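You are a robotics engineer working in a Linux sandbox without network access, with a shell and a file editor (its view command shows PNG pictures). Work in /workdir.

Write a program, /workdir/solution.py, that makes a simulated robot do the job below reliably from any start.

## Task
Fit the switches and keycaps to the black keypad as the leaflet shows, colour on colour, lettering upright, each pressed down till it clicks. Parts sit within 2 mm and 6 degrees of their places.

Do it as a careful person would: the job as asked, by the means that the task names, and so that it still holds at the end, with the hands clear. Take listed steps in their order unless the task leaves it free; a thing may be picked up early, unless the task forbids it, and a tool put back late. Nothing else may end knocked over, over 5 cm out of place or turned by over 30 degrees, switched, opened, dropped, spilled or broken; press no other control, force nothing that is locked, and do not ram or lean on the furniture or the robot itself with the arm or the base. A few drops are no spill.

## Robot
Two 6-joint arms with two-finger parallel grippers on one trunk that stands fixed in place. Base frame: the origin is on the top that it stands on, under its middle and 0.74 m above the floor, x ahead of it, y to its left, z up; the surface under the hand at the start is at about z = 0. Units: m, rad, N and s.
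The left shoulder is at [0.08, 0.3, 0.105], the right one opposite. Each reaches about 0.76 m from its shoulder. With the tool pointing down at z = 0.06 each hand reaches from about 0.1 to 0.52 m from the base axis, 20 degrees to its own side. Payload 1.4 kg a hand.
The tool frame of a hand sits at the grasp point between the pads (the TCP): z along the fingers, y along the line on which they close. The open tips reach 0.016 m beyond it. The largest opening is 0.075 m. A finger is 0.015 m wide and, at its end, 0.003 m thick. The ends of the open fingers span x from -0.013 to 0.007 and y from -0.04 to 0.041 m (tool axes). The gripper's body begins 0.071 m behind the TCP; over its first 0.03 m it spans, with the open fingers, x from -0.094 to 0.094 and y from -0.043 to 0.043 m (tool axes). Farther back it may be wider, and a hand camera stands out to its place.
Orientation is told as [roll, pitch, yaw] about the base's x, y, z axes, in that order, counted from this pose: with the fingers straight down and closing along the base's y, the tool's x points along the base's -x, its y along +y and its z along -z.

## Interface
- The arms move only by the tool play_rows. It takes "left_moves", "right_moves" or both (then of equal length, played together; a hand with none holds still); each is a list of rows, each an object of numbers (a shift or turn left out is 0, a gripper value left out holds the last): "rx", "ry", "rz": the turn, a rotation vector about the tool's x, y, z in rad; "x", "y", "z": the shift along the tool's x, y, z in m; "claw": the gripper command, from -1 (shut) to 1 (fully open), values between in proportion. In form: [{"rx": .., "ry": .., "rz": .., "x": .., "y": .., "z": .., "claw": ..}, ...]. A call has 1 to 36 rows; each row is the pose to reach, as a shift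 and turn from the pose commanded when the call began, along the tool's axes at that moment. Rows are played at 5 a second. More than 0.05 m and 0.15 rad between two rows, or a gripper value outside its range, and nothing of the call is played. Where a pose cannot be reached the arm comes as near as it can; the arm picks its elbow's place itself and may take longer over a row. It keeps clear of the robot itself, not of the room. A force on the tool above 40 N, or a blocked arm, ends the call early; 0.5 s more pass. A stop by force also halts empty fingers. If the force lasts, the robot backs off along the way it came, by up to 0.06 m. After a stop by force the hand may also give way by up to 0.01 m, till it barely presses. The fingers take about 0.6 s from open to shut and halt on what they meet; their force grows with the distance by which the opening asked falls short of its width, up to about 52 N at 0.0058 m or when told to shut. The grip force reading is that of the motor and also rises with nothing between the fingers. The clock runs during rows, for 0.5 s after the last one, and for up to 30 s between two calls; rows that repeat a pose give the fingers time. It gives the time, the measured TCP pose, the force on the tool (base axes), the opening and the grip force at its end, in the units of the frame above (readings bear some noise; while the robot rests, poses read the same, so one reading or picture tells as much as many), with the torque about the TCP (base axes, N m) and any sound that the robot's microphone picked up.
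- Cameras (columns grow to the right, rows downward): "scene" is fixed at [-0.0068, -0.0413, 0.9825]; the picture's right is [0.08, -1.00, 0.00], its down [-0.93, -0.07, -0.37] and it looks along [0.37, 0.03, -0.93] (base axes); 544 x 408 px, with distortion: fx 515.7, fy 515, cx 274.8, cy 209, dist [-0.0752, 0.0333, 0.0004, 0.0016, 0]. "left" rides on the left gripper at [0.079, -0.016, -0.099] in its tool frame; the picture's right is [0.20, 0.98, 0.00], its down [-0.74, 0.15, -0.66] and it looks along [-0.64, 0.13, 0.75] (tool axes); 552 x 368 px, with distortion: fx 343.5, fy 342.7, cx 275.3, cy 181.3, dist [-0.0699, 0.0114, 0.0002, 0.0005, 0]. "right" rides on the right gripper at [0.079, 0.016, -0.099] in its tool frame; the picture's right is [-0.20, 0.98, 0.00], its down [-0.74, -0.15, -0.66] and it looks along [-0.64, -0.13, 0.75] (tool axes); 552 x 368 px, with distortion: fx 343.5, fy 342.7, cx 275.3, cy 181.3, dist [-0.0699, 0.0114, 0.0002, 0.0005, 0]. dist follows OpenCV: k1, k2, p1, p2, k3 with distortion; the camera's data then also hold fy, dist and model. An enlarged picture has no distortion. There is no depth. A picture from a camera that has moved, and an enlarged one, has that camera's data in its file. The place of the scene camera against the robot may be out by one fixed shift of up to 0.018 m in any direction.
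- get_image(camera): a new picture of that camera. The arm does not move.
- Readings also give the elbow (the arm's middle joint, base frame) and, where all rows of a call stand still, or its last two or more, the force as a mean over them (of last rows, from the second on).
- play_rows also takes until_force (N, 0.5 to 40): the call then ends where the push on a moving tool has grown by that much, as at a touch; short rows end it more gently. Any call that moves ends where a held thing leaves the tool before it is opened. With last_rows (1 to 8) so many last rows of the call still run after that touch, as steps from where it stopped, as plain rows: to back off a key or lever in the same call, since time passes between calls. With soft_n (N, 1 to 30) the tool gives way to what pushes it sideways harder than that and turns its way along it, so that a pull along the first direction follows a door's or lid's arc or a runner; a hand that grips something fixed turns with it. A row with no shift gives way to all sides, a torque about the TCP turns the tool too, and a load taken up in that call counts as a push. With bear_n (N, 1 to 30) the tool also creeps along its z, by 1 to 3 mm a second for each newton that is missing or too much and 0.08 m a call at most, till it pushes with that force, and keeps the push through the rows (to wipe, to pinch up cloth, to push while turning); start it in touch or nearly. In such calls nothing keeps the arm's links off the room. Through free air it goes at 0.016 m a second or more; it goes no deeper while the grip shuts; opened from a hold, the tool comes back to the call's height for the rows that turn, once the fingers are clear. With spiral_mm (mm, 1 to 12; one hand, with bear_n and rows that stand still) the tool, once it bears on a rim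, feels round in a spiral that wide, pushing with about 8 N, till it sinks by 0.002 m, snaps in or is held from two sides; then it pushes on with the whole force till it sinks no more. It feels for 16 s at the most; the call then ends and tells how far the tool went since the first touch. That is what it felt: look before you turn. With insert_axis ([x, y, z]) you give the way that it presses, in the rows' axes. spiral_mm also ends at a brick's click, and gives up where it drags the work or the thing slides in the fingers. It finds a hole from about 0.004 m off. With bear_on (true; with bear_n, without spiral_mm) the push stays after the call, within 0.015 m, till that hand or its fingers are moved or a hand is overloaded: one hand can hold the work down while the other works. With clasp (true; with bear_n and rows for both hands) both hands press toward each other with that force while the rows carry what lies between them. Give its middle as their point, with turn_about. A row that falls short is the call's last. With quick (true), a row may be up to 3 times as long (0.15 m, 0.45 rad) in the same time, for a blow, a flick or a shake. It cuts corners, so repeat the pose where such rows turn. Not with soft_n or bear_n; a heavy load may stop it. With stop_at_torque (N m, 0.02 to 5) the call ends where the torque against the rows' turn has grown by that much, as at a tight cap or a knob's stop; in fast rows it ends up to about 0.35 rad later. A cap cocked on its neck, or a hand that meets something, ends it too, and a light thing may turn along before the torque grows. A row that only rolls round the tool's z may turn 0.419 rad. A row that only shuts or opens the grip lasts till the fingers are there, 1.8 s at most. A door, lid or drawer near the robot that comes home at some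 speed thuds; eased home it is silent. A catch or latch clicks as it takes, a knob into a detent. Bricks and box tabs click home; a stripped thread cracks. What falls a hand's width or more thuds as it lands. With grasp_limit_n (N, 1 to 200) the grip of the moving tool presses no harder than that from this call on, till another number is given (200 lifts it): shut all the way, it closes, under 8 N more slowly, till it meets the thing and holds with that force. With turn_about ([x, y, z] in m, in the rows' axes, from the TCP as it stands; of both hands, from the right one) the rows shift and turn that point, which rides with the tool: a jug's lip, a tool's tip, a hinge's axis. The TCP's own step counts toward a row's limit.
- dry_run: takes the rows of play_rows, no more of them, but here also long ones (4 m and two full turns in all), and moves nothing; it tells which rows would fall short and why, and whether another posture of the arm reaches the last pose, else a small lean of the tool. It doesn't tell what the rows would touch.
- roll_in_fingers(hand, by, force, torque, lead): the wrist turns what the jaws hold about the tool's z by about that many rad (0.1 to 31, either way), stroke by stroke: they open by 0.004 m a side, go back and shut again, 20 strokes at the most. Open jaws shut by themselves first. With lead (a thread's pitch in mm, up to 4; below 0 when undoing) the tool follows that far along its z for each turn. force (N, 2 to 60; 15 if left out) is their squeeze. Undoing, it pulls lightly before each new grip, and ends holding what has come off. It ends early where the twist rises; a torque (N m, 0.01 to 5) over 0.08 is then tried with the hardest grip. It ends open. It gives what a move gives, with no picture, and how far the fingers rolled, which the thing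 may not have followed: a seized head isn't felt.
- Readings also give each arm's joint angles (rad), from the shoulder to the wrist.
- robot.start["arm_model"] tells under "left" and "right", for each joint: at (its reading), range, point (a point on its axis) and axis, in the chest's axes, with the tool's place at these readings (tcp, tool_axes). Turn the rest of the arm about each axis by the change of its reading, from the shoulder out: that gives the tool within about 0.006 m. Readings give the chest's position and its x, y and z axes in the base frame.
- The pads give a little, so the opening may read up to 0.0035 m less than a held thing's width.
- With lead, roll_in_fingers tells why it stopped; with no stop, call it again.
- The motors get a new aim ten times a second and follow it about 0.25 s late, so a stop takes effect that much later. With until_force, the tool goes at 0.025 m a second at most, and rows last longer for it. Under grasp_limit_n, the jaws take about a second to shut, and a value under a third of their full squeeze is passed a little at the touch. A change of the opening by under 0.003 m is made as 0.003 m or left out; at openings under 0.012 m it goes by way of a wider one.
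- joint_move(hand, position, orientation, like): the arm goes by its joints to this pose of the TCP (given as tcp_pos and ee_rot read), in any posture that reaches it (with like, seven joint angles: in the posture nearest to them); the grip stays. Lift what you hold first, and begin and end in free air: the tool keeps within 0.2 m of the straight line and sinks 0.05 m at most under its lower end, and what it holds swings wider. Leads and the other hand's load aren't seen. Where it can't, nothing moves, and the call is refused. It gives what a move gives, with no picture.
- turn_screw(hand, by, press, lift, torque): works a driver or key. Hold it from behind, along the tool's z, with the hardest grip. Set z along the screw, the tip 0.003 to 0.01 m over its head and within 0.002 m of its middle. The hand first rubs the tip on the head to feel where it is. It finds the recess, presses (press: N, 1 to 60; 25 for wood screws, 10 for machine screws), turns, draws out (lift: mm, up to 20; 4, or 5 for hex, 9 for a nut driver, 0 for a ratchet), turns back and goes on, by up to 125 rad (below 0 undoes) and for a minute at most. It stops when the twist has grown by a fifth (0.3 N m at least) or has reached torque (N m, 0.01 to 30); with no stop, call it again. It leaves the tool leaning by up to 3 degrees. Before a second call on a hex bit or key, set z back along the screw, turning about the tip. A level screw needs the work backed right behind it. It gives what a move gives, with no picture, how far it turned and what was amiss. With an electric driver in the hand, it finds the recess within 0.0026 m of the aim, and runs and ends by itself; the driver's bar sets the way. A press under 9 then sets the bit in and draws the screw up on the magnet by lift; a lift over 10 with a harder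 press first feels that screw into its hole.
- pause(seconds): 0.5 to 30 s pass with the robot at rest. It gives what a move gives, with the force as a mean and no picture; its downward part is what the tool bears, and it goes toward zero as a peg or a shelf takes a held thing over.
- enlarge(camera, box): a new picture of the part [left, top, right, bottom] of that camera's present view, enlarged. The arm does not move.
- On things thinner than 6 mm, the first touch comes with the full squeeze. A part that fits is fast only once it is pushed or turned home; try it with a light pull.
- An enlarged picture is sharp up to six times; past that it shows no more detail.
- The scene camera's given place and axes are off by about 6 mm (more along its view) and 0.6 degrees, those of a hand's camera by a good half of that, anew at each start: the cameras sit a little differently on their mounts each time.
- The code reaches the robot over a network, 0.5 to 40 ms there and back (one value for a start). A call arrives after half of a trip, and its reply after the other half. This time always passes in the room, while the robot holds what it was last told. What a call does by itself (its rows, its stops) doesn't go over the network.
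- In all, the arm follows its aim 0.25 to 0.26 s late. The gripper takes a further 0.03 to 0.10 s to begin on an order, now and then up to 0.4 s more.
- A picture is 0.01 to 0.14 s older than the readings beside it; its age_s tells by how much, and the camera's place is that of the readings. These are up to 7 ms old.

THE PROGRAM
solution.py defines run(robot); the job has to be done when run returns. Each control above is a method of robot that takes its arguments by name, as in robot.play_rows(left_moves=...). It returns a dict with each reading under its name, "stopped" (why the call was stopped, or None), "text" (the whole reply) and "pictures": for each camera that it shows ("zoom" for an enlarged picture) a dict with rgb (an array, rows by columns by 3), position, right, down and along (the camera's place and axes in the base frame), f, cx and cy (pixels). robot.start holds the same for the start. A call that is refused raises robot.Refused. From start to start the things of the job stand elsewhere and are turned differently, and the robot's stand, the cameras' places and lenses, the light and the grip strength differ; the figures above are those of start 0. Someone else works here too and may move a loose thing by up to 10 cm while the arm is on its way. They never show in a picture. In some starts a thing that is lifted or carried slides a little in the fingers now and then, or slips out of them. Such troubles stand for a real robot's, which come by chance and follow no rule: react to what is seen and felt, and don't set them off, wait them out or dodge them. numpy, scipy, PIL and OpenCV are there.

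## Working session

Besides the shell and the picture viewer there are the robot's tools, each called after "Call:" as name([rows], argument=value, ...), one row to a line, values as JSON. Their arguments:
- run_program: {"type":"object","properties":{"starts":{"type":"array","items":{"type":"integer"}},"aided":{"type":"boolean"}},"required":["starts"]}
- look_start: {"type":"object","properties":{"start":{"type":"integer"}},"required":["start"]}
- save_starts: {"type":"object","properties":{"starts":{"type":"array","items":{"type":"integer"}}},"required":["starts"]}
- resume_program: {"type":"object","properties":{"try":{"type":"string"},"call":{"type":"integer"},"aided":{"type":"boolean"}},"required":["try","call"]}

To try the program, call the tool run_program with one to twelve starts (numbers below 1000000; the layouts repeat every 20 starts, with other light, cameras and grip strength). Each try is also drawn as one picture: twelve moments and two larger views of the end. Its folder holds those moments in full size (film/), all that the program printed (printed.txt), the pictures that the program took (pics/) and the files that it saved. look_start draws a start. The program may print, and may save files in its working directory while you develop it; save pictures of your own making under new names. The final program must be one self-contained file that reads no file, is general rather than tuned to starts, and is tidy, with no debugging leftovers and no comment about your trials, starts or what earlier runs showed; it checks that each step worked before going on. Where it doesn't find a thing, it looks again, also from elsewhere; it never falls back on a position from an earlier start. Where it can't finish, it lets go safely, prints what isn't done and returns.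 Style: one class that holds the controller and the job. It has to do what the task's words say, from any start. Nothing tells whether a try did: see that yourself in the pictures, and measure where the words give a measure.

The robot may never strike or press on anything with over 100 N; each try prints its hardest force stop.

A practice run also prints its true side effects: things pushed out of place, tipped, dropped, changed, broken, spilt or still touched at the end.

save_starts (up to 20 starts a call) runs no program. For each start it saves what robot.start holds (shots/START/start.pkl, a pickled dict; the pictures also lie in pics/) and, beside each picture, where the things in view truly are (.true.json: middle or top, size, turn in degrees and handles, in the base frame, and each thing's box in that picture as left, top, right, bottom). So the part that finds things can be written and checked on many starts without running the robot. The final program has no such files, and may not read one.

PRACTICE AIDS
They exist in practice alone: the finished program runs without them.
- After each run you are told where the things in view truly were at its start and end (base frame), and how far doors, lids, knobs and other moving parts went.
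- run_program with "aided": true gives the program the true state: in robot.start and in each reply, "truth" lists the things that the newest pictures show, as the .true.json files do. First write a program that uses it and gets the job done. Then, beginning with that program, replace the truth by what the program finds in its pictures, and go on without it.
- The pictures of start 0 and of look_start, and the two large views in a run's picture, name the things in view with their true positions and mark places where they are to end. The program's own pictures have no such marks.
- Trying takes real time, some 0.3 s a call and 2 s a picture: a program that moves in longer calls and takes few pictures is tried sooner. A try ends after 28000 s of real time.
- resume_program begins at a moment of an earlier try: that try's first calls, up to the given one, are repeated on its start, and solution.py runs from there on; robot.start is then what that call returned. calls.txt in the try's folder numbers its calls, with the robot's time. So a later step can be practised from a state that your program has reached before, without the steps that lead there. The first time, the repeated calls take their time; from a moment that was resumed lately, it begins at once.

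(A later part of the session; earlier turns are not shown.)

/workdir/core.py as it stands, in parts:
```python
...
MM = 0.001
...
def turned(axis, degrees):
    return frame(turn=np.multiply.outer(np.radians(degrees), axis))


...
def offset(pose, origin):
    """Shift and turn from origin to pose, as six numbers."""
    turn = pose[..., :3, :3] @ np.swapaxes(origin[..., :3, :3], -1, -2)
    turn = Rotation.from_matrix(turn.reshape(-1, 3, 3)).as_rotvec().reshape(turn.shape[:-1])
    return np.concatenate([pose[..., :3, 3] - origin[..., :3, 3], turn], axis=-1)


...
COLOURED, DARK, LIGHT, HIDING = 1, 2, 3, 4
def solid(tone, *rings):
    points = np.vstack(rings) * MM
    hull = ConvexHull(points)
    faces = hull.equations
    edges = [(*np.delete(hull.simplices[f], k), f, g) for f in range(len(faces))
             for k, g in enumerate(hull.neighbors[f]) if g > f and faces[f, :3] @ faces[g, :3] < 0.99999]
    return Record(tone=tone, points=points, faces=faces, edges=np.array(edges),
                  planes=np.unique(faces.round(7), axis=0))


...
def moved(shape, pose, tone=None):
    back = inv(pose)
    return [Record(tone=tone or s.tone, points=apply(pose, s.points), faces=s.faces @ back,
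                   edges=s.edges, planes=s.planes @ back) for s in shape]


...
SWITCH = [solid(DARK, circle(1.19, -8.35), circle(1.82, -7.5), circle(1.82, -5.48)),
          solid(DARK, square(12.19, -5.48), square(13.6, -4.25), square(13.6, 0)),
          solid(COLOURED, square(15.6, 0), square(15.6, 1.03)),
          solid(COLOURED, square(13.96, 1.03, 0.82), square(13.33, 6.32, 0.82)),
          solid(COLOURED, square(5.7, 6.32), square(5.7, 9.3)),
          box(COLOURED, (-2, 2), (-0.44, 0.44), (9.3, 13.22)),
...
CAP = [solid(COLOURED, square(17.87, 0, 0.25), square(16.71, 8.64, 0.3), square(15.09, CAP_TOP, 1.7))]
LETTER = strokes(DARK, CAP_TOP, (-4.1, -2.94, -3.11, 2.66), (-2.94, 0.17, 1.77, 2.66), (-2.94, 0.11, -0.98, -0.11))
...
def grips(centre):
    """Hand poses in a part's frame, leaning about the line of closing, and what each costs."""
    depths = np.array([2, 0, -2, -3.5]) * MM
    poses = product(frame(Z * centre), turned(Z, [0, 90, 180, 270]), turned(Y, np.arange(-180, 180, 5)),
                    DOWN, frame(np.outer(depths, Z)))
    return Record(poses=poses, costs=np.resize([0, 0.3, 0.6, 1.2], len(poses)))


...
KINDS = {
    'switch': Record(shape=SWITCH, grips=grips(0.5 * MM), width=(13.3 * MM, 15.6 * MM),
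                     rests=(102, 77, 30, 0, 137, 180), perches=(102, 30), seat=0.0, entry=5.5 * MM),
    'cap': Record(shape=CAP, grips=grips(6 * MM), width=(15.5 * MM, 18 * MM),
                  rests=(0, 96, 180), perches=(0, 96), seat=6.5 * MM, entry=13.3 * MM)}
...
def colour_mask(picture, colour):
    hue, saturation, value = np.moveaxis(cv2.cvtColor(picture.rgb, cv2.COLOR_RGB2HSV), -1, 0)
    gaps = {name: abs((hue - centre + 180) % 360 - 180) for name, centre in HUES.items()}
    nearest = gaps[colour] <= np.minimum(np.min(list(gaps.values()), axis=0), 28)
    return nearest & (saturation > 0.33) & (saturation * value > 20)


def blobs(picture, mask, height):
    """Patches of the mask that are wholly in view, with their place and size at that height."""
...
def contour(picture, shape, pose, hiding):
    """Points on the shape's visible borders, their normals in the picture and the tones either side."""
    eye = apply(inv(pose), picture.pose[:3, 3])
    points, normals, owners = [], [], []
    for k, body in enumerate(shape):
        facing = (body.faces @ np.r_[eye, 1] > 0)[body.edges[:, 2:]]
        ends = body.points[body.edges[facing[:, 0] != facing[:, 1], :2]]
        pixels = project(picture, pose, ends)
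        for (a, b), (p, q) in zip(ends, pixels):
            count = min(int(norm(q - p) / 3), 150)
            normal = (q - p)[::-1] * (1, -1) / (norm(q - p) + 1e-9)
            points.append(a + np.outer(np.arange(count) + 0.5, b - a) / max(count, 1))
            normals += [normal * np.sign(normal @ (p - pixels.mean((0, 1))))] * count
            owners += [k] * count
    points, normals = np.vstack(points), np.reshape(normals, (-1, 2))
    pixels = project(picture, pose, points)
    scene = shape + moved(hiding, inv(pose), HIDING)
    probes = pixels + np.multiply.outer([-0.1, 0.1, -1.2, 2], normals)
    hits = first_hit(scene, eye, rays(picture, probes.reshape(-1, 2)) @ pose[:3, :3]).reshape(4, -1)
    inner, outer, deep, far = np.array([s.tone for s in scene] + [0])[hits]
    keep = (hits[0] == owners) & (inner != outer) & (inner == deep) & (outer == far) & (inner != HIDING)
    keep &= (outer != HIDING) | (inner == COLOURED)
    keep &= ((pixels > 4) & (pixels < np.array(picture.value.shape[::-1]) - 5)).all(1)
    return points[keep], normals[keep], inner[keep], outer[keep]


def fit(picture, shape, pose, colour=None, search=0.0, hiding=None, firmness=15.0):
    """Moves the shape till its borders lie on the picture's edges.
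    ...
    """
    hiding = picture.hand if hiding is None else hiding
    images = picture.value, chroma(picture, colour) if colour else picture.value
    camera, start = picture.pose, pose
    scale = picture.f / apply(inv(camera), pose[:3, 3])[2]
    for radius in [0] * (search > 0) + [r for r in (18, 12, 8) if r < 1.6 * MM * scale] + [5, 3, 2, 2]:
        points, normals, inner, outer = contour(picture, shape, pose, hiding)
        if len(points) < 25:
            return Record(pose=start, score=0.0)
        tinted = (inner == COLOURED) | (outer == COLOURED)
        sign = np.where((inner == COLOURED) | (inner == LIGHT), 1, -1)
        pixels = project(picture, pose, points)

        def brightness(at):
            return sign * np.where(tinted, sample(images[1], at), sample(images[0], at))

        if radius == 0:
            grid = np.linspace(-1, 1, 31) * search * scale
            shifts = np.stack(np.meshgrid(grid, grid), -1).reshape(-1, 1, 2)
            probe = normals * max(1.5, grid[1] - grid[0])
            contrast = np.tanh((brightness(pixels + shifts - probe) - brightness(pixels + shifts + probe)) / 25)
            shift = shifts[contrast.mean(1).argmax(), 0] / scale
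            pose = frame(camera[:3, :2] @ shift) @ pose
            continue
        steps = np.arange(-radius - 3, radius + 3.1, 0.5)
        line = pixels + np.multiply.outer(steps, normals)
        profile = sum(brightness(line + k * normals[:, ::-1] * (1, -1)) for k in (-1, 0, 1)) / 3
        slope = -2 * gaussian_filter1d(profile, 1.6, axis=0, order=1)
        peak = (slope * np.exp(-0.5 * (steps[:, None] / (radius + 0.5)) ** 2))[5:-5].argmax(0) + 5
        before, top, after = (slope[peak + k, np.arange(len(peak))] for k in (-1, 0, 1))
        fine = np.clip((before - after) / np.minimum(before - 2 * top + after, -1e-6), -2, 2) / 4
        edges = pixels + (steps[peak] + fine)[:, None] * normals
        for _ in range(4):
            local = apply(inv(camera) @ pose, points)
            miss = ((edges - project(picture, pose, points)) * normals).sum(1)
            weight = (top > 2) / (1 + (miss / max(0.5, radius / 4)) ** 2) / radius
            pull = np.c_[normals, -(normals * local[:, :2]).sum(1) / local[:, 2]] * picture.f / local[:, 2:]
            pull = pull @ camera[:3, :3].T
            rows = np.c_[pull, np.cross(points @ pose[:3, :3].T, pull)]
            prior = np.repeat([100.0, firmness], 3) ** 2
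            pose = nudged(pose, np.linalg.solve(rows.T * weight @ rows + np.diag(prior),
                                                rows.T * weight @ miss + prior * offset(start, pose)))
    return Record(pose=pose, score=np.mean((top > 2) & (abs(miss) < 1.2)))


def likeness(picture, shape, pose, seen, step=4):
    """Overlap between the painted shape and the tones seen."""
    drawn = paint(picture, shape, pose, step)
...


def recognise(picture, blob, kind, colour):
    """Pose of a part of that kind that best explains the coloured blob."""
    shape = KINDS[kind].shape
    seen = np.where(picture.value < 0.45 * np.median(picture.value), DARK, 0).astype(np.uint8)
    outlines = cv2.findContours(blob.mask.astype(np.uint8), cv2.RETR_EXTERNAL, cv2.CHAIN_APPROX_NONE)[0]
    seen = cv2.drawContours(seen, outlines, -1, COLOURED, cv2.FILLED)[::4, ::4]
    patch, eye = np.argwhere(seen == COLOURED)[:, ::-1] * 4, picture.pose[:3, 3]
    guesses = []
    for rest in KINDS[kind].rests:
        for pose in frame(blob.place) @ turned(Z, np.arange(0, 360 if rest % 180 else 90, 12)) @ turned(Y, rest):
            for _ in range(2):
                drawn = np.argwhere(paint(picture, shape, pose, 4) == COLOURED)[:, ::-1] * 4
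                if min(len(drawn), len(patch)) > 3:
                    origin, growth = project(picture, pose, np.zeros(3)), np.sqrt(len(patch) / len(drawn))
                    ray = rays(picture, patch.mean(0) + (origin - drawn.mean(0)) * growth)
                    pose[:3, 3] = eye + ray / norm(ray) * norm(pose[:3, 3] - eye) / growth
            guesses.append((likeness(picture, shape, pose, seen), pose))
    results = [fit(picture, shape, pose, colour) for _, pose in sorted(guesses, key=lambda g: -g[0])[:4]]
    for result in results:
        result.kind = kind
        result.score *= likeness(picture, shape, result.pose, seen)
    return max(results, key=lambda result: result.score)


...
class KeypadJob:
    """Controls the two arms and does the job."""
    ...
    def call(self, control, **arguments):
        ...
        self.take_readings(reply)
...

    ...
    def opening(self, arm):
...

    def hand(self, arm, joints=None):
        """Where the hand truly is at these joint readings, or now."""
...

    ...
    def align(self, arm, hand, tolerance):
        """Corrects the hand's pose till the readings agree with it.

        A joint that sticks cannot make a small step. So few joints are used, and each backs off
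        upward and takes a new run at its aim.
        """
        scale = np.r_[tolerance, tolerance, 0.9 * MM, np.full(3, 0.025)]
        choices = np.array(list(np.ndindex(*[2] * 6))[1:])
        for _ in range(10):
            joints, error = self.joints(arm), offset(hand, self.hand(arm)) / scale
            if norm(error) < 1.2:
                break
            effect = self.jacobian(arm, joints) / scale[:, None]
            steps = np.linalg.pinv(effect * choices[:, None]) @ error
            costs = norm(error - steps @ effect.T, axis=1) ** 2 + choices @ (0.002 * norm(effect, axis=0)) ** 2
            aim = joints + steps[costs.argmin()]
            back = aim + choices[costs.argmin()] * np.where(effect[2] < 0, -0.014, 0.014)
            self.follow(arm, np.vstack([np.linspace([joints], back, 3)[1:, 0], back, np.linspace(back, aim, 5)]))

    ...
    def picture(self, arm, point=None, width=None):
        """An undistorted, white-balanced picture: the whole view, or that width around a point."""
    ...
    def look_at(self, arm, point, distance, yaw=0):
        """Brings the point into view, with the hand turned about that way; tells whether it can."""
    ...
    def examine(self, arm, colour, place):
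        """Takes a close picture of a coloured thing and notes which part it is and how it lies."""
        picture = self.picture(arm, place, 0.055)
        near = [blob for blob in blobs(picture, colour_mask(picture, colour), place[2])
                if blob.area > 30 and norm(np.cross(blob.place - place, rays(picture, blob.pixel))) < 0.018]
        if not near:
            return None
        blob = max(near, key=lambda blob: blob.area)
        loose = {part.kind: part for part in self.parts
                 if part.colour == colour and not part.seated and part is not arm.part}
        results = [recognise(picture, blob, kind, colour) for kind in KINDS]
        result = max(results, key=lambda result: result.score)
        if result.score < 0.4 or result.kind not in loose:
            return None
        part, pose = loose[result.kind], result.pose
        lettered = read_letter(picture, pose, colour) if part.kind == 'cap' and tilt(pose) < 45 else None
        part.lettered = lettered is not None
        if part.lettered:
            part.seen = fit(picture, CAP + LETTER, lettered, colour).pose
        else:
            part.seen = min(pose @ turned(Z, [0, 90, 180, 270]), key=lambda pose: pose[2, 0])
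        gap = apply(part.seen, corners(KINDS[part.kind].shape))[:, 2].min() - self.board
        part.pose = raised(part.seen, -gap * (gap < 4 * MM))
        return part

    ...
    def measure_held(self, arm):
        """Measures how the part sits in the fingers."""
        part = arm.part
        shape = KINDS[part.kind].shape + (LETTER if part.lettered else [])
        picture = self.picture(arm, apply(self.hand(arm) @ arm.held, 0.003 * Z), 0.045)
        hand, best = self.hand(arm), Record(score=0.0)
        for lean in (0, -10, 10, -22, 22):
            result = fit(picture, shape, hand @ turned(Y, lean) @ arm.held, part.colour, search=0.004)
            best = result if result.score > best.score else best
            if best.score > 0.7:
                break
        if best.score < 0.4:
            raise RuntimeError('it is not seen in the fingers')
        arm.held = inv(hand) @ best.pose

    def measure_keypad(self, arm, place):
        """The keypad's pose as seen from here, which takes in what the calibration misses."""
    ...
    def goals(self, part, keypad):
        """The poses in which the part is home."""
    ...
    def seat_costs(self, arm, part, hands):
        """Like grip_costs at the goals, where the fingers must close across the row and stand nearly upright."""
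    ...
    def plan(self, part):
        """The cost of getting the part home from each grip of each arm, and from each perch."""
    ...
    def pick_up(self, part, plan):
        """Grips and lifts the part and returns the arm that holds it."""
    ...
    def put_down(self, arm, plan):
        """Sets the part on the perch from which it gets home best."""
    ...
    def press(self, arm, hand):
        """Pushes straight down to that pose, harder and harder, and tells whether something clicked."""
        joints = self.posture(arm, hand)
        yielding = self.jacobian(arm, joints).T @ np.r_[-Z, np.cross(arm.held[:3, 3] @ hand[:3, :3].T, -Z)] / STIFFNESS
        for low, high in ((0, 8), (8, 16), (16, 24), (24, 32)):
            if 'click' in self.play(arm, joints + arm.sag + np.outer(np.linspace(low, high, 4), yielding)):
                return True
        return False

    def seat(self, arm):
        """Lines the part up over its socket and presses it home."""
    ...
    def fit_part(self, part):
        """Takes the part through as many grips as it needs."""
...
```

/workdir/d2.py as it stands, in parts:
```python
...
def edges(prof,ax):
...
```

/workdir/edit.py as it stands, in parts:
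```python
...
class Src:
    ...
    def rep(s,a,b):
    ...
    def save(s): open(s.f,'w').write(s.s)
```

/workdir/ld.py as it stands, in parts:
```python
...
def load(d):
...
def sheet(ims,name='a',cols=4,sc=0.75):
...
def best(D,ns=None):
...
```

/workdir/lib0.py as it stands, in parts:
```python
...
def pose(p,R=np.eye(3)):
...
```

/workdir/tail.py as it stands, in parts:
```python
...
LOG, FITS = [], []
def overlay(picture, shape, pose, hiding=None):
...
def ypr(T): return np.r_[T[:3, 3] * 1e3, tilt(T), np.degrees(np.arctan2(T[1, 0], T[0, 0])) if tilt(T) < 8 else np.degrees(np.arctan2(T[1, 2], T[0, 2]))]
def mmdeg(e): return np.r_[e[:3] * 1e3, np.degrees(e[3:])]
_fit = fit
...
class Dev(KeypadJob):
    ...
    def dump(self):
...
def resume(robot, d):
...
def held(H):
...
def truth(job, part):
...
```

View /workdir/v/a.png

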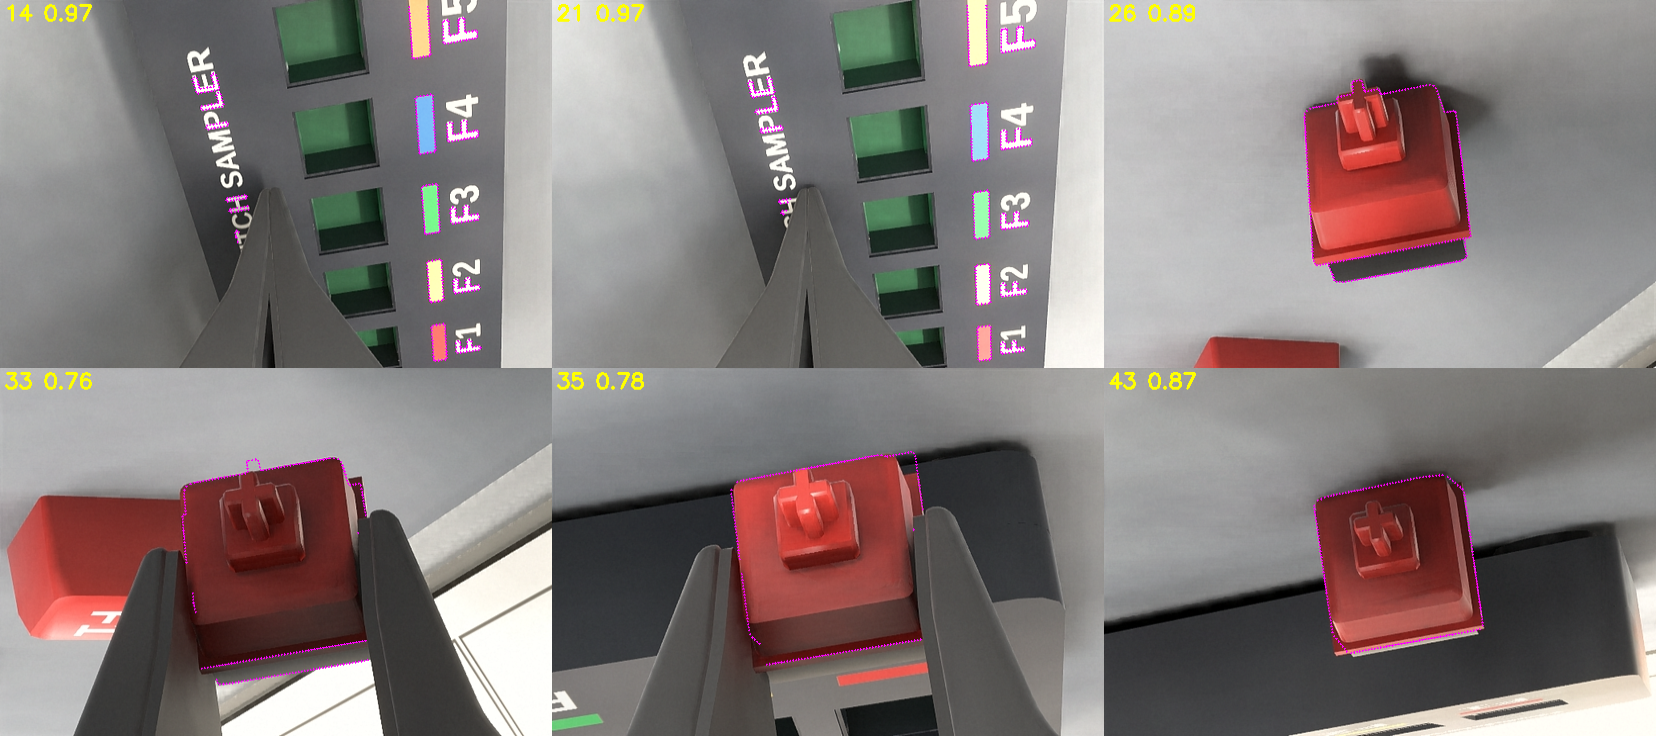

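```bash
cd /workdir && export OMP_NUM_THREADS=1 OPENBLAS_NUM_THREADS=1
python3 - <<'E'
exec(open('edit.py').read()); S=Src()
S.rep("""    return Record(tone=tone, points=points, faces=faces, edges=np.array(edges),
                  planes=np.unique(faces.round(7), axis=0))""","""    sharp = [tone == COLOURED and faces[f, :3] @ faces[g, :3] < 0.6 for _, _, f, g in edges]
    return Record(tone=tone, points=points, faces=faces, edges=np.array(edges), sharp=np.array(sharp),
                  planes=np.unique(faces.round(7), axis=0))""")
S.rep("edges=s.edges, planes=s.planes @ back)","edges=s.edges, sharp=s.sharp, planes=s.planes @ back)")
S.rep("body.edges[facing[:, 0] != facing[:, 1], :2]","body.edges[(facing.sum(1) == 1) | facing.all(1) & body.sharp, :2]")
S.rep("""    keep = (hits[0] == owners) & (inner != outer) & (inner == deep) & (outer == far) & (inner != HIDING)
    keep &= (outer != HIDING) | (inner == COLOURED)
""","""    keep = (hits[0] == owners) & (inner == deep) & (outer == far) & (inner != HIDING)
    keep &= (inner == COLOURED) | (outer != HIDING) & (outer != inner)
""")
S.rep("""        tinted = (inner == COLOURED) | (outer == COLOURED)
""","""        tinted, crease = (inner == COLOURED) != (outer == COLOURED), inner == outer
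""")
S.rep("""            shift = shifts[contrast.mean(1).argmax(), 0] / scale
""","""            shift = shifts[np.where(crease, abs(contrast), contrast).mean(1).argmax(), 0] / scale
""")
S.rep("""        peak = (slope""","""        slope = np.where(crease, abs(slope), slope)
        peak = (slope""")
S.save()
E
cat > c10.py <<'E'
exec(open('ld.py').read())
def up(p):
    p.hand=[Record(**{**vars(s),'sharp':np.zeros(len(s.edges),bool)}) for s in p.hand]; return p
D=load('019'); ims=[]; job=Dev.__new__(Dev); vars(job).update(D['state']); arm=job.arms[0]
T0=[f for f in D['fits'] if f[0]==33][0][2]; p=D['pics'][33]; H0=inv(p.pose@inv(arm.camera))@T0
for n in (33,35):
    p=up(D['pics'][n]); hand=p.pose@inv(arm.camera); rs=[]
    for lean in (0,-10,10,-20,20):
        t=time.time(); r=_fit(p,SWITCH,hand@turned(Y,lean)@H0,'red',search=0.004); rs.append(r); print(n,lean,held(inv(hand)@r.pose),'%.2f %.2fs'%(r.score,time.time()-t))
    ims.append(overlay(p,SWITCH,max(rs,key=lambda r:r.score).pose))
for n in (26,43):
    p=up(D['pics'][n]); b=max(blobs(p,colour_mask(p,'red'),0.014),key=lambda b:b.area); rs=[recognise(p,b,k,'red') for k in KINDS]; print(n,[(ypr(r.pose),round(r.score,2)) for r in rs])
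    r=max(rs,key=lambda r:r.score); ims.append(overlay(p,KINDS[r.kind].shape,r.pose))
sheet(ims,cols=2,sc=1.4)
E
python3 c10.py
```

```text
33 0 at [-0.6  0.1  0.6] lean 65 side 0.4 0.74 0.21s
33 -10 at [-0.6  0.1  0.6] lean 65 side 0.5 0.76 0.20s
33 10 at [-0.6  0.1  0.6] lean 65 side 0.5 0.75 0.19s
33 -20 at [-1.8 -0.1 -4.1] lean 88 side 2.7 0.38 0.17s
33 20 at [-1.3 -0.   2.9] lean 51 side 0.3 0.52 0.17s
35 0 at [-0.4  0.1  0.4] lean 64 side 0.1 0.70 0.19s
35 -10 at [-0.4  0.1  0.4] lean 64 side 0.1 0.70 0.18s
35 10 at [-0.4  0.1  0.4] lean 64 side 0.1 0.70 0.19s
35 -20 at [-0.7  0.1 -6.4] lean 91 side 1.8 0.41 0.19s
35 20 at [-0.8 -0.   2.3] lean 51 side 0.4 0.55 0.18s
26 [(array([ 450.38, -106.67,   14.58,  101.98,  125.24]), np.float64(0.75)), (array([ 463.83, -131.68,   -4.74,  102.52,  -47.35]), np.float64(0.66))]
43 [(array([263.68, -85.63,  14.95, 102.75, 174.72]), np.float64(0.72)), (array([281.22, -89.37,  10.95,  89.94,  -4.61]), np.float64(0.79))]
```

View /workdir/v/a.png

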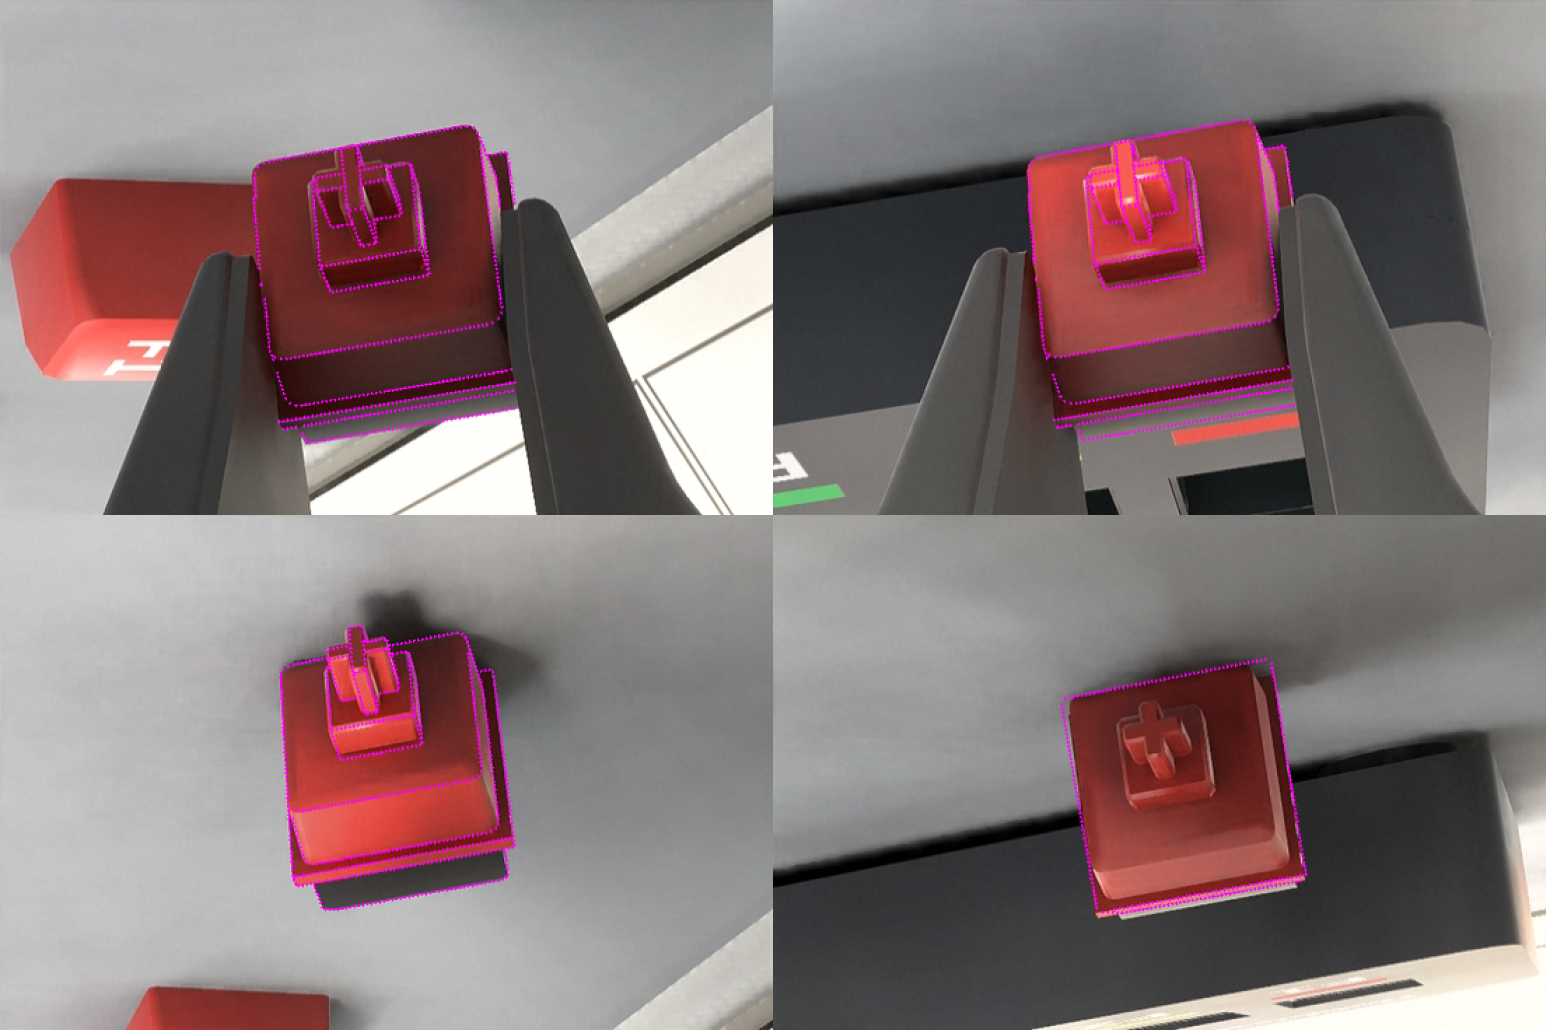

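```bash
cd /workdir && export OMP_NUM_THREADS=1 OPENBLAS_NUM_THREADS=1 && python3 - <<'E'
exec(open('edit.py').read()); S=Src()
S.rep("return Record(pose=start, score=0.0)","return Record(pose=start, score=0.0, evidence=0.0)")
S.rep("""    return Record(pose=pose, score=np.mean((top > 2) & (abs(miss) < 1.2)))""","""    matched = (top > 2) & (abs(miss) < 1.2)
    return Record(pose=pose, score=matched.mean(), evidence=np.sum(matched - 0.4))""")
S.rep("""        result.kind = kind
        result.score *= likeness(picture, shape, result.pose, seen)
    return max(results, key=lambda result: result.score)""","""        overlap = likeness(picture, shape, result.pose, seen)
        result.kind, result.score, result.evidence = kind, result.score * overlap, result.evidence * overlap
    return max(results, key=lambda result: result.evidence)""")
S.rep("""        result = max(results, key=lambda result: result.score)
        if result.score < 0.4""","""        result = max(results, key=lambda result: result.evidence)
        if result.score < 0.4""")
S.rep("if best.score > 0.7:\n                break\n        if best.score < 0.4:","if best.score > 0.68:\n                break\n        if best.score < 0.45:")
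S.rep("""        scale = np.r_[tolerance, tolerance, 0.9 * MM, np.full(3, 0.025)]
""","""        scale = np.r_[tolerance, tolerance, MM, np.full(3, 0.014)]
""")
S.rep("if norm(error) < 1.2:","if max(norm(error[:2]), abs(error[2]), norm(error[3:]) / 2) < 1:")
S.save()
E
cat > e10.py <<'E'
def run(robot):
    job = resume(robot, '018'); t = time.time()
    try:
        part = job.parts[0]; plan = job.plan(part)
        arm = job.pick_up(part, plan); job.put_down(arm, plan); job.call('pause', seconds=5); job.examine(arm, 'red', part.pose[:3, 3])
    except Exception: traceback.print_exc(file=__import__('sys').stdout)
    finally: job.dump(); print('real', time.time() - t, 'cpu', time.process_time())
E
cat core.py tail.py e10.py > solution.py
```

```text
(no output)
```

Call:
resume_program(try="018_start0", call=86, aided=true)

```text
start 0: the program ran to its end; ended at 232 s after 24 calls; force stops 0; side effects: none; picture: runs/020_start0/film.png
truly, at the start (base frame, m): red key switch middle [0.461, -0.097, 0.013], turned 127.0 degrees; red keycap middle [0.473, -0.16, 0.012], turned -84.0 degrees; yellow key switch middle [0.432, 0.195, 0.013], turned 24.0 degrees; yellow keycap middle [0.469, -0.331, 0.012], turned 88.0 degrees; green key switch middle [0.413, 0.014, 0.013], turned -179.0 degrees; green keycap middle [0.42, -0.261, 0.012], turned -77.0 degrees; blue key switch middle [0.461, -0.22, 0.013], turned 138.0 degrees; blue keycap middle [0.347, -0.236, 0.012], turned -26.0 degrees; orange key switch middle [0.445, -0.043, 0.013], turned 119.0 degrees; orange keycap middle [0.417, -0.448, 0.012], turned 95.0 degrees; keypad case middle [0.345, -0.13, 0.022], turned -90.0 degrees; grey job board middle [0.355, -0.13, 0.008],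 turned -90.0 degrees; keypad leaflet middle [0.63, -0.13, 0.133], turned -90.0 degrees
truly, at the end (base frame, m): red key switch middle [0.276, -0.081, 0.016], turned 121.0 degrees; red keycap middle [0.473, -0.16, 0.012], turned -84.0 degrees; yellow key switch middle [0.432, 0.195, 0.013], turned 24.0 degrees; yellow keycap middle [0.469, -0.331, 0.012], turned 88.0 degrees; green key switch middle [0.413, 0.014, 0.013], turned -179.0 degrees; green keycap middle [0.42, -0.261, 0.012], turned -77.0 degrees; blue key switch middle [0.461, -0.22, 0.013], turned 138.0 degrees; blue keycap middle [0.347, -0.236, 0.012], turned -26.0 degrees; orange key switch middle [0.445, -0.043, 0.013], turned 119.0 degrees; orange keycap middle [0.417, -0.448, 0.012], turned 95.0 degrees; keypad case middle [0.345, -0.13, 0.022], turned -90.0 degrees; grey job board middle [0.355, -0.13, 0.008], turned -90.0 degrees; keypad leaflet middle [0.63, -0.13, 0.133], turned -90.0 degrees
 172s #1   choose_grip right at [-0.5 -0.   0.2] lean 65 side 0.0 hand tilt 36 yaw -54
 180s #4   examine red switch [ 449.9 -107.3   14.2  102.   125.4] gap 0.6  TRUE [0.461, -0.097, 0.013] yaw 127.0 tilt 102
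 180s #4   choose_grip right at [-0.5  0.   0.2] lean 65 side -0.0 hand tilt 37 yaw -55
 197s #9   align 3 tries, left [-0.5 -0.2 -0.8 -0.4  0.4  0.2]
 201s #12  measure_held at [-0.7  0.1  1.3] lean 65 side -0.1 open 14.7 score 0.70 TRUE [0.46, -0.099, 0.032] yaw 122.0 tilt 102
 212s #15  measure_held at [-0.4  0.1  0.9] lean 65 side 0.0 open 14.7 score 0.78 TRUE [0.276, -0.082, 0.036] yaw 121.0 tilt 30
 218s #17  align 1 tries, left [ 0.3  0.3  0.5  0.3 -0.1  0.1]
 226s #22  examine red switch [261.6 -87.   14.2  29.5 -59.9] gap 1.8  TRUE [0.276, -0.081, 0.016] yaw 121.0 tilt 30
 232s #24  examine red switch [261.5 -87.   14.2  29.5 -60.5] gap 1.8  TRUE [0.276, -0.081, 0.016] yaw 121.0 tilt 30
real 44.37279176712036 cpu 3.425675119
```

```bash
cd /workdir && tail -1 runs/020_start0/calls.txt; cat >> tail.py <<'E'
def press(self, arm, hand):
    n = len(LOG); plain = self.play
    def play(a, c):
        r = plain(a, c); print('   push', mmdeg(offset(self.hand(arm), hand)).round(1), self.readings[arm.side + '_ft_force'], 'open %.1f' % (self.opening(arm) * 1e3)); return r
    print('   before', mmdeg(offset(self.hand(arm), hand)).round(1))
    self.play = play
    try: return KeypadJob.press(self, arm, hand)
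    finally: del self.play
Dev.press = press
E
cat > e11.py <<'E'
def run(robot):
    job = resume(robot, '020'); t = time.time()
    try:
        part = job.parts[0]; plan = job.plan(part)
        arm = job.pick_up(part, plan); print(job.seat_costs(arm, part, inv(arm.held)[None]).T); job.seat(arm); print(part.seated)
        job.picture(arm, part.pose[:3, 3], 0.06); print(truth(job, part))
    except Exception: traceback.print_exc(file=__import__('sys').stdout)
    finally: job.dump(); print('real', time.time() - t, 'cpu', time.process_time())
E
cat core.py tail.py e11.py > solution.py
```

```text
110 232.1 s enlarge
```

Call:
resume_program(try="020_start0", call=110, aided=true)

```text
start 0: the program ran to its end; ended at 306 s after 39 calls; force stops 0; side effects: none; picture: runs/021_start0/film.png
truly, at the start (base frame, m): red key switch middle [0.461, -0.097, 0.013], turned 127.0 degrees; red keycap middle [0.473, -0.16, 0.012], turned -84.0 degrees; yellow key switch middle [0.432, 0.195, 0.013], turned 24.0 degrees; yellow keycap middle [0.469, -0.331, 0.012], turned 88.0 degrees; green key switch middle [0.413, 0.014, 0.013], turned -179.0 degrees; green keycap middle [0.42, -0.261, 0.012], turned -77.0 degrees; blue key switch middle [0.461, -0.22, 0.013], turned 138.0 degrees; blue keycap middle [0.347, -0.236, 0.012], turned -26.0 degrees; orange key switch middle [0.445, -0.043, 0.013], turned 119.0 degrees; orange keycap middle [0.417, -0.448, 0.012], turned 95.0 degrees; keypad case middle [0.345, -0.13, 0.022], turned -90.0 degrees; grey job board middle [0.355, -0.13, 0.008], turned -90.0 degrees; keypad leaflet middle [0.63, -0.13, 0.133], turned -90.0 degrees
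truly, at the end (base frame, m): red key switch middle [0.345, -0.078, 0.029], turned 91.0 degrees; red keycap middle [0.473, -0.16, 0.012], turned -84.0 degrees; yellow key switch middle [0.432, 0.195, 0.013], turned 24.0 degrees; yellow keycap middle [0.469, -0.331, 0.012], turned 88.0 degrees; green key switch middle [0.413, 0.014, 0.013], turned -179.0 degrees; green keycap middle [0.42, -0.261, 0.012], turned -77.0 degrees; blue key switch middle [0.461, -0.22, 0.013], turned 138.0 degrees; orange key switch middle [0.445, -0.043, 0.013], turned 119.0 degrees; orange keycap middle [0.417, -0.448, 0.012], turned 95.0 degrees; keypad case middle [0.345, -0.13, 0.022], turned -90.0 degrees; grey job board middle [0.355, -0.13, 0.008], turned -90.0 degrees; keypad leaflet middle [0.63, -0.13, 0.133], turned -90.0 degrees
 233s #1   choose_grip right at [0. 0. 4.] lean -0 side 0.0 hand tilt 29 yaw 120
 240s #4   examine red switch [263.6 -89.2  14.2  31.  -59.8] gap 0.5  TRUE [0.277, -0.083, 0.016] yaw 121.0 tilt 30
 240s #4   choose_grip right at [0. 0. 4.] lean 0 side -0.0 hand tilt 31 yaw 120
 252s #8   align 2 tries, left [ 0.5 -0.1 -0.4  0.   0.1  0. ]
 256s #11  measure_held at [-0.6  0.1  5.1] lean -0 side 0.7 open 12.6 score 0.70 TRUE [0.275, -0.083, 0.04] yaw 121.0 tilt 30
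[[0.06  inf  inf  inf]]
 261s #13  measure_held at [-0.6  0.1  5.2] lean -0 side 0.8 open 12.6 score 0.71 TRUE [0.344, -0.079, 0.053] yaw 90.0 tilt 0
 261s #14  measure_keypad [ 0.4  0.4 -0.3  0.2 -0.1 -0.1] score 0.95
 268s #16  align 1 tries, left [0.1 0.  0.1 0.2 0.1 0.3]
 268s #17  measure_held at [-0.5  0.1  5. ] lean -0 side 0.9 open 12.6 score 0.72 TRUE [0.345, -0.078, 0.035] yaw 90.0 tilt 0
 268s #18  measure_keypad [-0.6  0.3  0.4  0.  -0.1 -0.1] score 0.96
 277s #21  align 2 tries, left [-0.   0.1  0.5  0.  -0.2 -0.1]
 277s #22  measure_held at [-0.4  0.1  4.9] lean -0 side 0.8 open 12.6 score 0.71 TRUE [0.344, -0.078, 0.035] yaw 91.0 tilt 0
 277s #23  measure_keypad [-0.2  0.2  0.1  0.  -0.1 -0.2] score 0.97
 283s #25  align 1 tries, left [ 0.1 -0.1  0.5  0.4  0.1  0.1]
 283s #26  measure_held at [-0.5  0.1  5. ] lean -0 side 0.8 open 12.6 score 0.71 TRUE [0.345, -0.078, 0.035] yaw 90.0 tilt 0
 283s #27  measure_keypad [-0.2  0.5  0.4 -0.  -0.1  0.1] score 0.97
 292s #30  align 2 tries, left [-0.2 -0.  -0.8  0.1  0.1 -0. ]
   before [ 1.   0.1  1.5  0.1 -0.  -0. ]
   push [-0.   1.   1.   0.2  0.1  0. ] [-0.4, 0.3, 6.0] open 12.6
   push [-0.4  1.7 -0.5  0.2  0.1  0. ] [0.8, -0.2, 10.4] open 12.6
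  #34 play_rows None ['heard: snap']
   push [-1.2  2.2 -2.3  0.2  0.2  0.1] [-0.8, -1.0, 15.3] open 12.6
   push [-1.5  2.6 -4.9  0.4  0.2  0.2] [0.5, -1.0, 19.6] open 12.6
False
TRUE [0.345, -0.078, 0.029] yaw 91.0 tilt 0
real 59.981173038482666 cpu 3.976686025
```

```bash
cd /workdir && tail -1 runs/021_start0/calls.txt; python3 - <<'E'
exec(open('edit.py').read()); S=Src()
S.rep("if 'click' in self.play","if 'heard' in self.play")
S.rep("[0, 0.3, 0.6, 1.2]","[0, 0.3, 0.6, 2.5]")
S.save()
E
cat > e11.py <<'E'
def run(robot):
    job = resume(robot, '021'); t = time.time()
    try:
        job.parts[0].seated = True; job.parts[0].pose = job.goals(job.parts[0], job.keypad)[0]
        part = job.parts[5]; job.fit_part(part); arm = job.arms[0]; print(part.seated)
        for yaw in (90, 45, 0):
            job.look_at(arm, part.pose[:3, 3], 0.17, yaw); K = job.measure_keypad(arm, part.pose[:3, 3])
            p = job.picture(arm, part.pose[:3, 3], 0.06); r = fit(p, CAP + LETTER, part.pose, 'red', search=0.004); print(ypr(inv(K) @ r.pose), r.score, truth(job, part))
    except Exception: traceback.print_exc(file=__import__('sys').stdout)
    finally: job.dump(); print('real', time.time() - t, 'cpu', time.process_time())
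E
cat core.py tail.py e11.py > solution.py
```

```text
149 306.2 s enlarge
```

Call:
resume_program(try="021_start0", call=149, aided=true)

```text
start 0: the program ran to its end; ended at 410 s after 51 calls; force stops 0; side effects: none; picture: runs/022_start0/film.png
truly, at the start (base frame, m): red key switch middle [0.461, -0.097, 0.013], turned 127.0 degrees; red keycap middle [0.473, -0.16, 0.012], turned -84.0 degrees; yellow key switch middle [0.432, 0.195, 0.013], turned 24.0 degrees; yellow keycap middle [0.469, -0.331, 0.012], turned 88.0 degrees; green key switch middle [0.413, 0.014, 0.013], turned -179.0 degrees; green keycap middle [0.42, -0.261, 0.012], turned -77.0 degrees; blue key switch middle [0.461, -0.22, 0.013], turned 138.0 degrees; blue keycap middle [0.347, -0.236, 0.012], turned -26.0 degrees; orange key switch middle [0.445, -0.043, 0.013], turned 119.0 degrees; orange keycap middle [0.417, -0.448, 0.012], turned 95.0 degrees; keypad case middle [0.345, -0.13, 0.022], turned -90.0 degrees; grey job board middle [0.355, -0.13, 0.008], turned -90.0 degrees; keypad leaflet middle [0.63, -0.13, 0.133], turned -90.0 degrees
truly, at the end (base frame, m): red key switch middle [0.345, -0.078, 0.029], turned 91.0 degrees; red keycap middle [0.345, -0.078, 0.039], turned -92.0 degrees; yellow key switch middle [0.432, 0.195, 0.013], turned 24.0 degrees; yellow keycap middle [0.469, -0.331, 0.012], turned 88.0 degrees; green key switch middle [0.413, 0.014, 0.013], turned -179.0 degrees; green keycap middle [0.42, -0.261, 0.012], turned -77.0 degrees; blue key switch middle [0.461, -0.22, 0.013], turned 138.0 degrees; blue keycap middle [0.347, -0.236, 0.012], turned -26.0 degrees; orange key switch middle [0.445, -0.043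, 0.013], turned 119.0 degrees; orange keycap middle [0.417, -0.448, 0.012], turned 95.0 degrees; keypad case middle [0.345, -0.13, 0.022], turned -90.0 degrees; grey job board middle [0.355, -0.13, 0.008], turned -90.0 degrees; keypad leaflet middle [0.63, -0.13, 0.133], turned -90.0 degrees
 306s #1   choose_grip right at [-0. -0.  4.] lean 0 side -0.0 hand tilt 0 yaw 95
 311s #4   examine red cap [ 460.2 -168.9    6.8    2.2  -84.8] gap 2.0 F TRUE [0.473, -0.16, 0.012] yaw -84.0 tilt 0
 311s #4   choose_grip right at [ 0. -0.  4.] lean -0 side -0.0 hand tilt 2 yaw 95
 331s #10  align 4 tries, left [ 0.2 -0.3 -0.2 -0.1  0.1 -0.1]
 336s #13  measure_held at [ 1.  -0.2  3. ] lean -9 side 4.3 open 17.1 score 0.59 TRUE [0.473, -0.161, 0.038] yaw -84.0 tilt 4
 340s #15  measure_held at [ 0.6 -0.2  3.5] lean -6 side 3.8 open 17.1 score 0.47 TRUE [0.344, -0.077, 0.062] yaw -90.0 tilt 7
 340s #16  measure_keypad [ 0.2  0.2 -0.2 -0.  -0.  -0.1] score 0.96
 370s #25  align 8 tries, left [ 0.1 -0.4  0.1 -0.1  0.5 -0.2]
 370s #26  measure_held at [-0.3 -0.1  3.8] lean -0 side 2.8 open 17.1 score 0.45 TRUE [0.345, -0.077, 0.046] yaw -91.0 tilt 5
 370s #27  measure_keypad [-0.3  0.5  0.2 -0.  -0.  -0.2] score 0.97
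 384s #31  align 3 tries, left [-0.2 -0.2 -0.1  0.  -0.2 -0.5]
 384s #32  measure_held at [-0.3 -0.1  3.9] lean -0 side 2.8 open 17.1 score 0.52 TRUE [0.345, -0.077, 0.047] yaw -91.0 tilt 3
 384s #33  measure_keypad [-0.2  0.3 -0.2 -0.1 -0.1 -0.2] score 0.99
 386s #34  align 0 tries, left [-0.3 -0.1 -0.4 -0.1  0.3 -0.2]
 386s #35  measure_held at [-0.3 -0.1  4. ] lean -0 side 2.6 open 17.1 score 0.54 TRUE [0.345, -0.078, 0.047] yaw -91.0 tilt 4
 386s #36  measure_keypad [-0.9  0.6  0.  -0.1  0.   0. ] score 0.98
   before [ 0.8 -0.   2.4  0.2 -0.4  0.1]
   push [ 0.2  1.5  2.1  0.3 -0.4  0.3] [0.2, 0.0, 2.6] open 17.1
  #39 play_rows None ['heard: snap']
   push [ 0.1  1.8 -0.1  0.4 -0.3  0.4] [0.4, -0.5, 9.7] open 17.1
True
 401s #44  measure_keypad [-0.1  1.1 -0.2  0.  -0.  -0.2] score 0.97
[-50.67  -0.2    9.88   2.22  -1.4 ] 0.655011655011655 TRUE [0.345, -0.078, 0.039] yaw -92.0 tilt 0
 407s #47  measure_keypad [0.5 1.  0.4 0.  0.2 0.1] score 0.92
[-51.93  -2.45  11.17   0.74  -1.42] 0.7032710280373832 TRUE [0.345, -0.078, 0.039] yaw -92.0 tilt 0
 410s #50  measure_keypad [-0.2  1.3  0.7  0.   0.4  0. ] score 0.92
[-52.32  -2.41  11.1    0.97  -1.6 ] 0.6612529002320185 TRUE [0.345, -0.078, 0.039] yaw -92.0 tilt 0
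real 79.6014130115509 cpu 7.606391702
```

```bash
cd /workdir && export OMP_NUM_THREADS=1 OPENBLAS_NUM_THREADS=1 && python3 - <<'E'
exec(open('ld.py').read())
D=load('022'); sheet(best(D,(4,13,15,35,36,45,48,51)),cols=3,sc=1.1)
E
```

```text
(no output)
```

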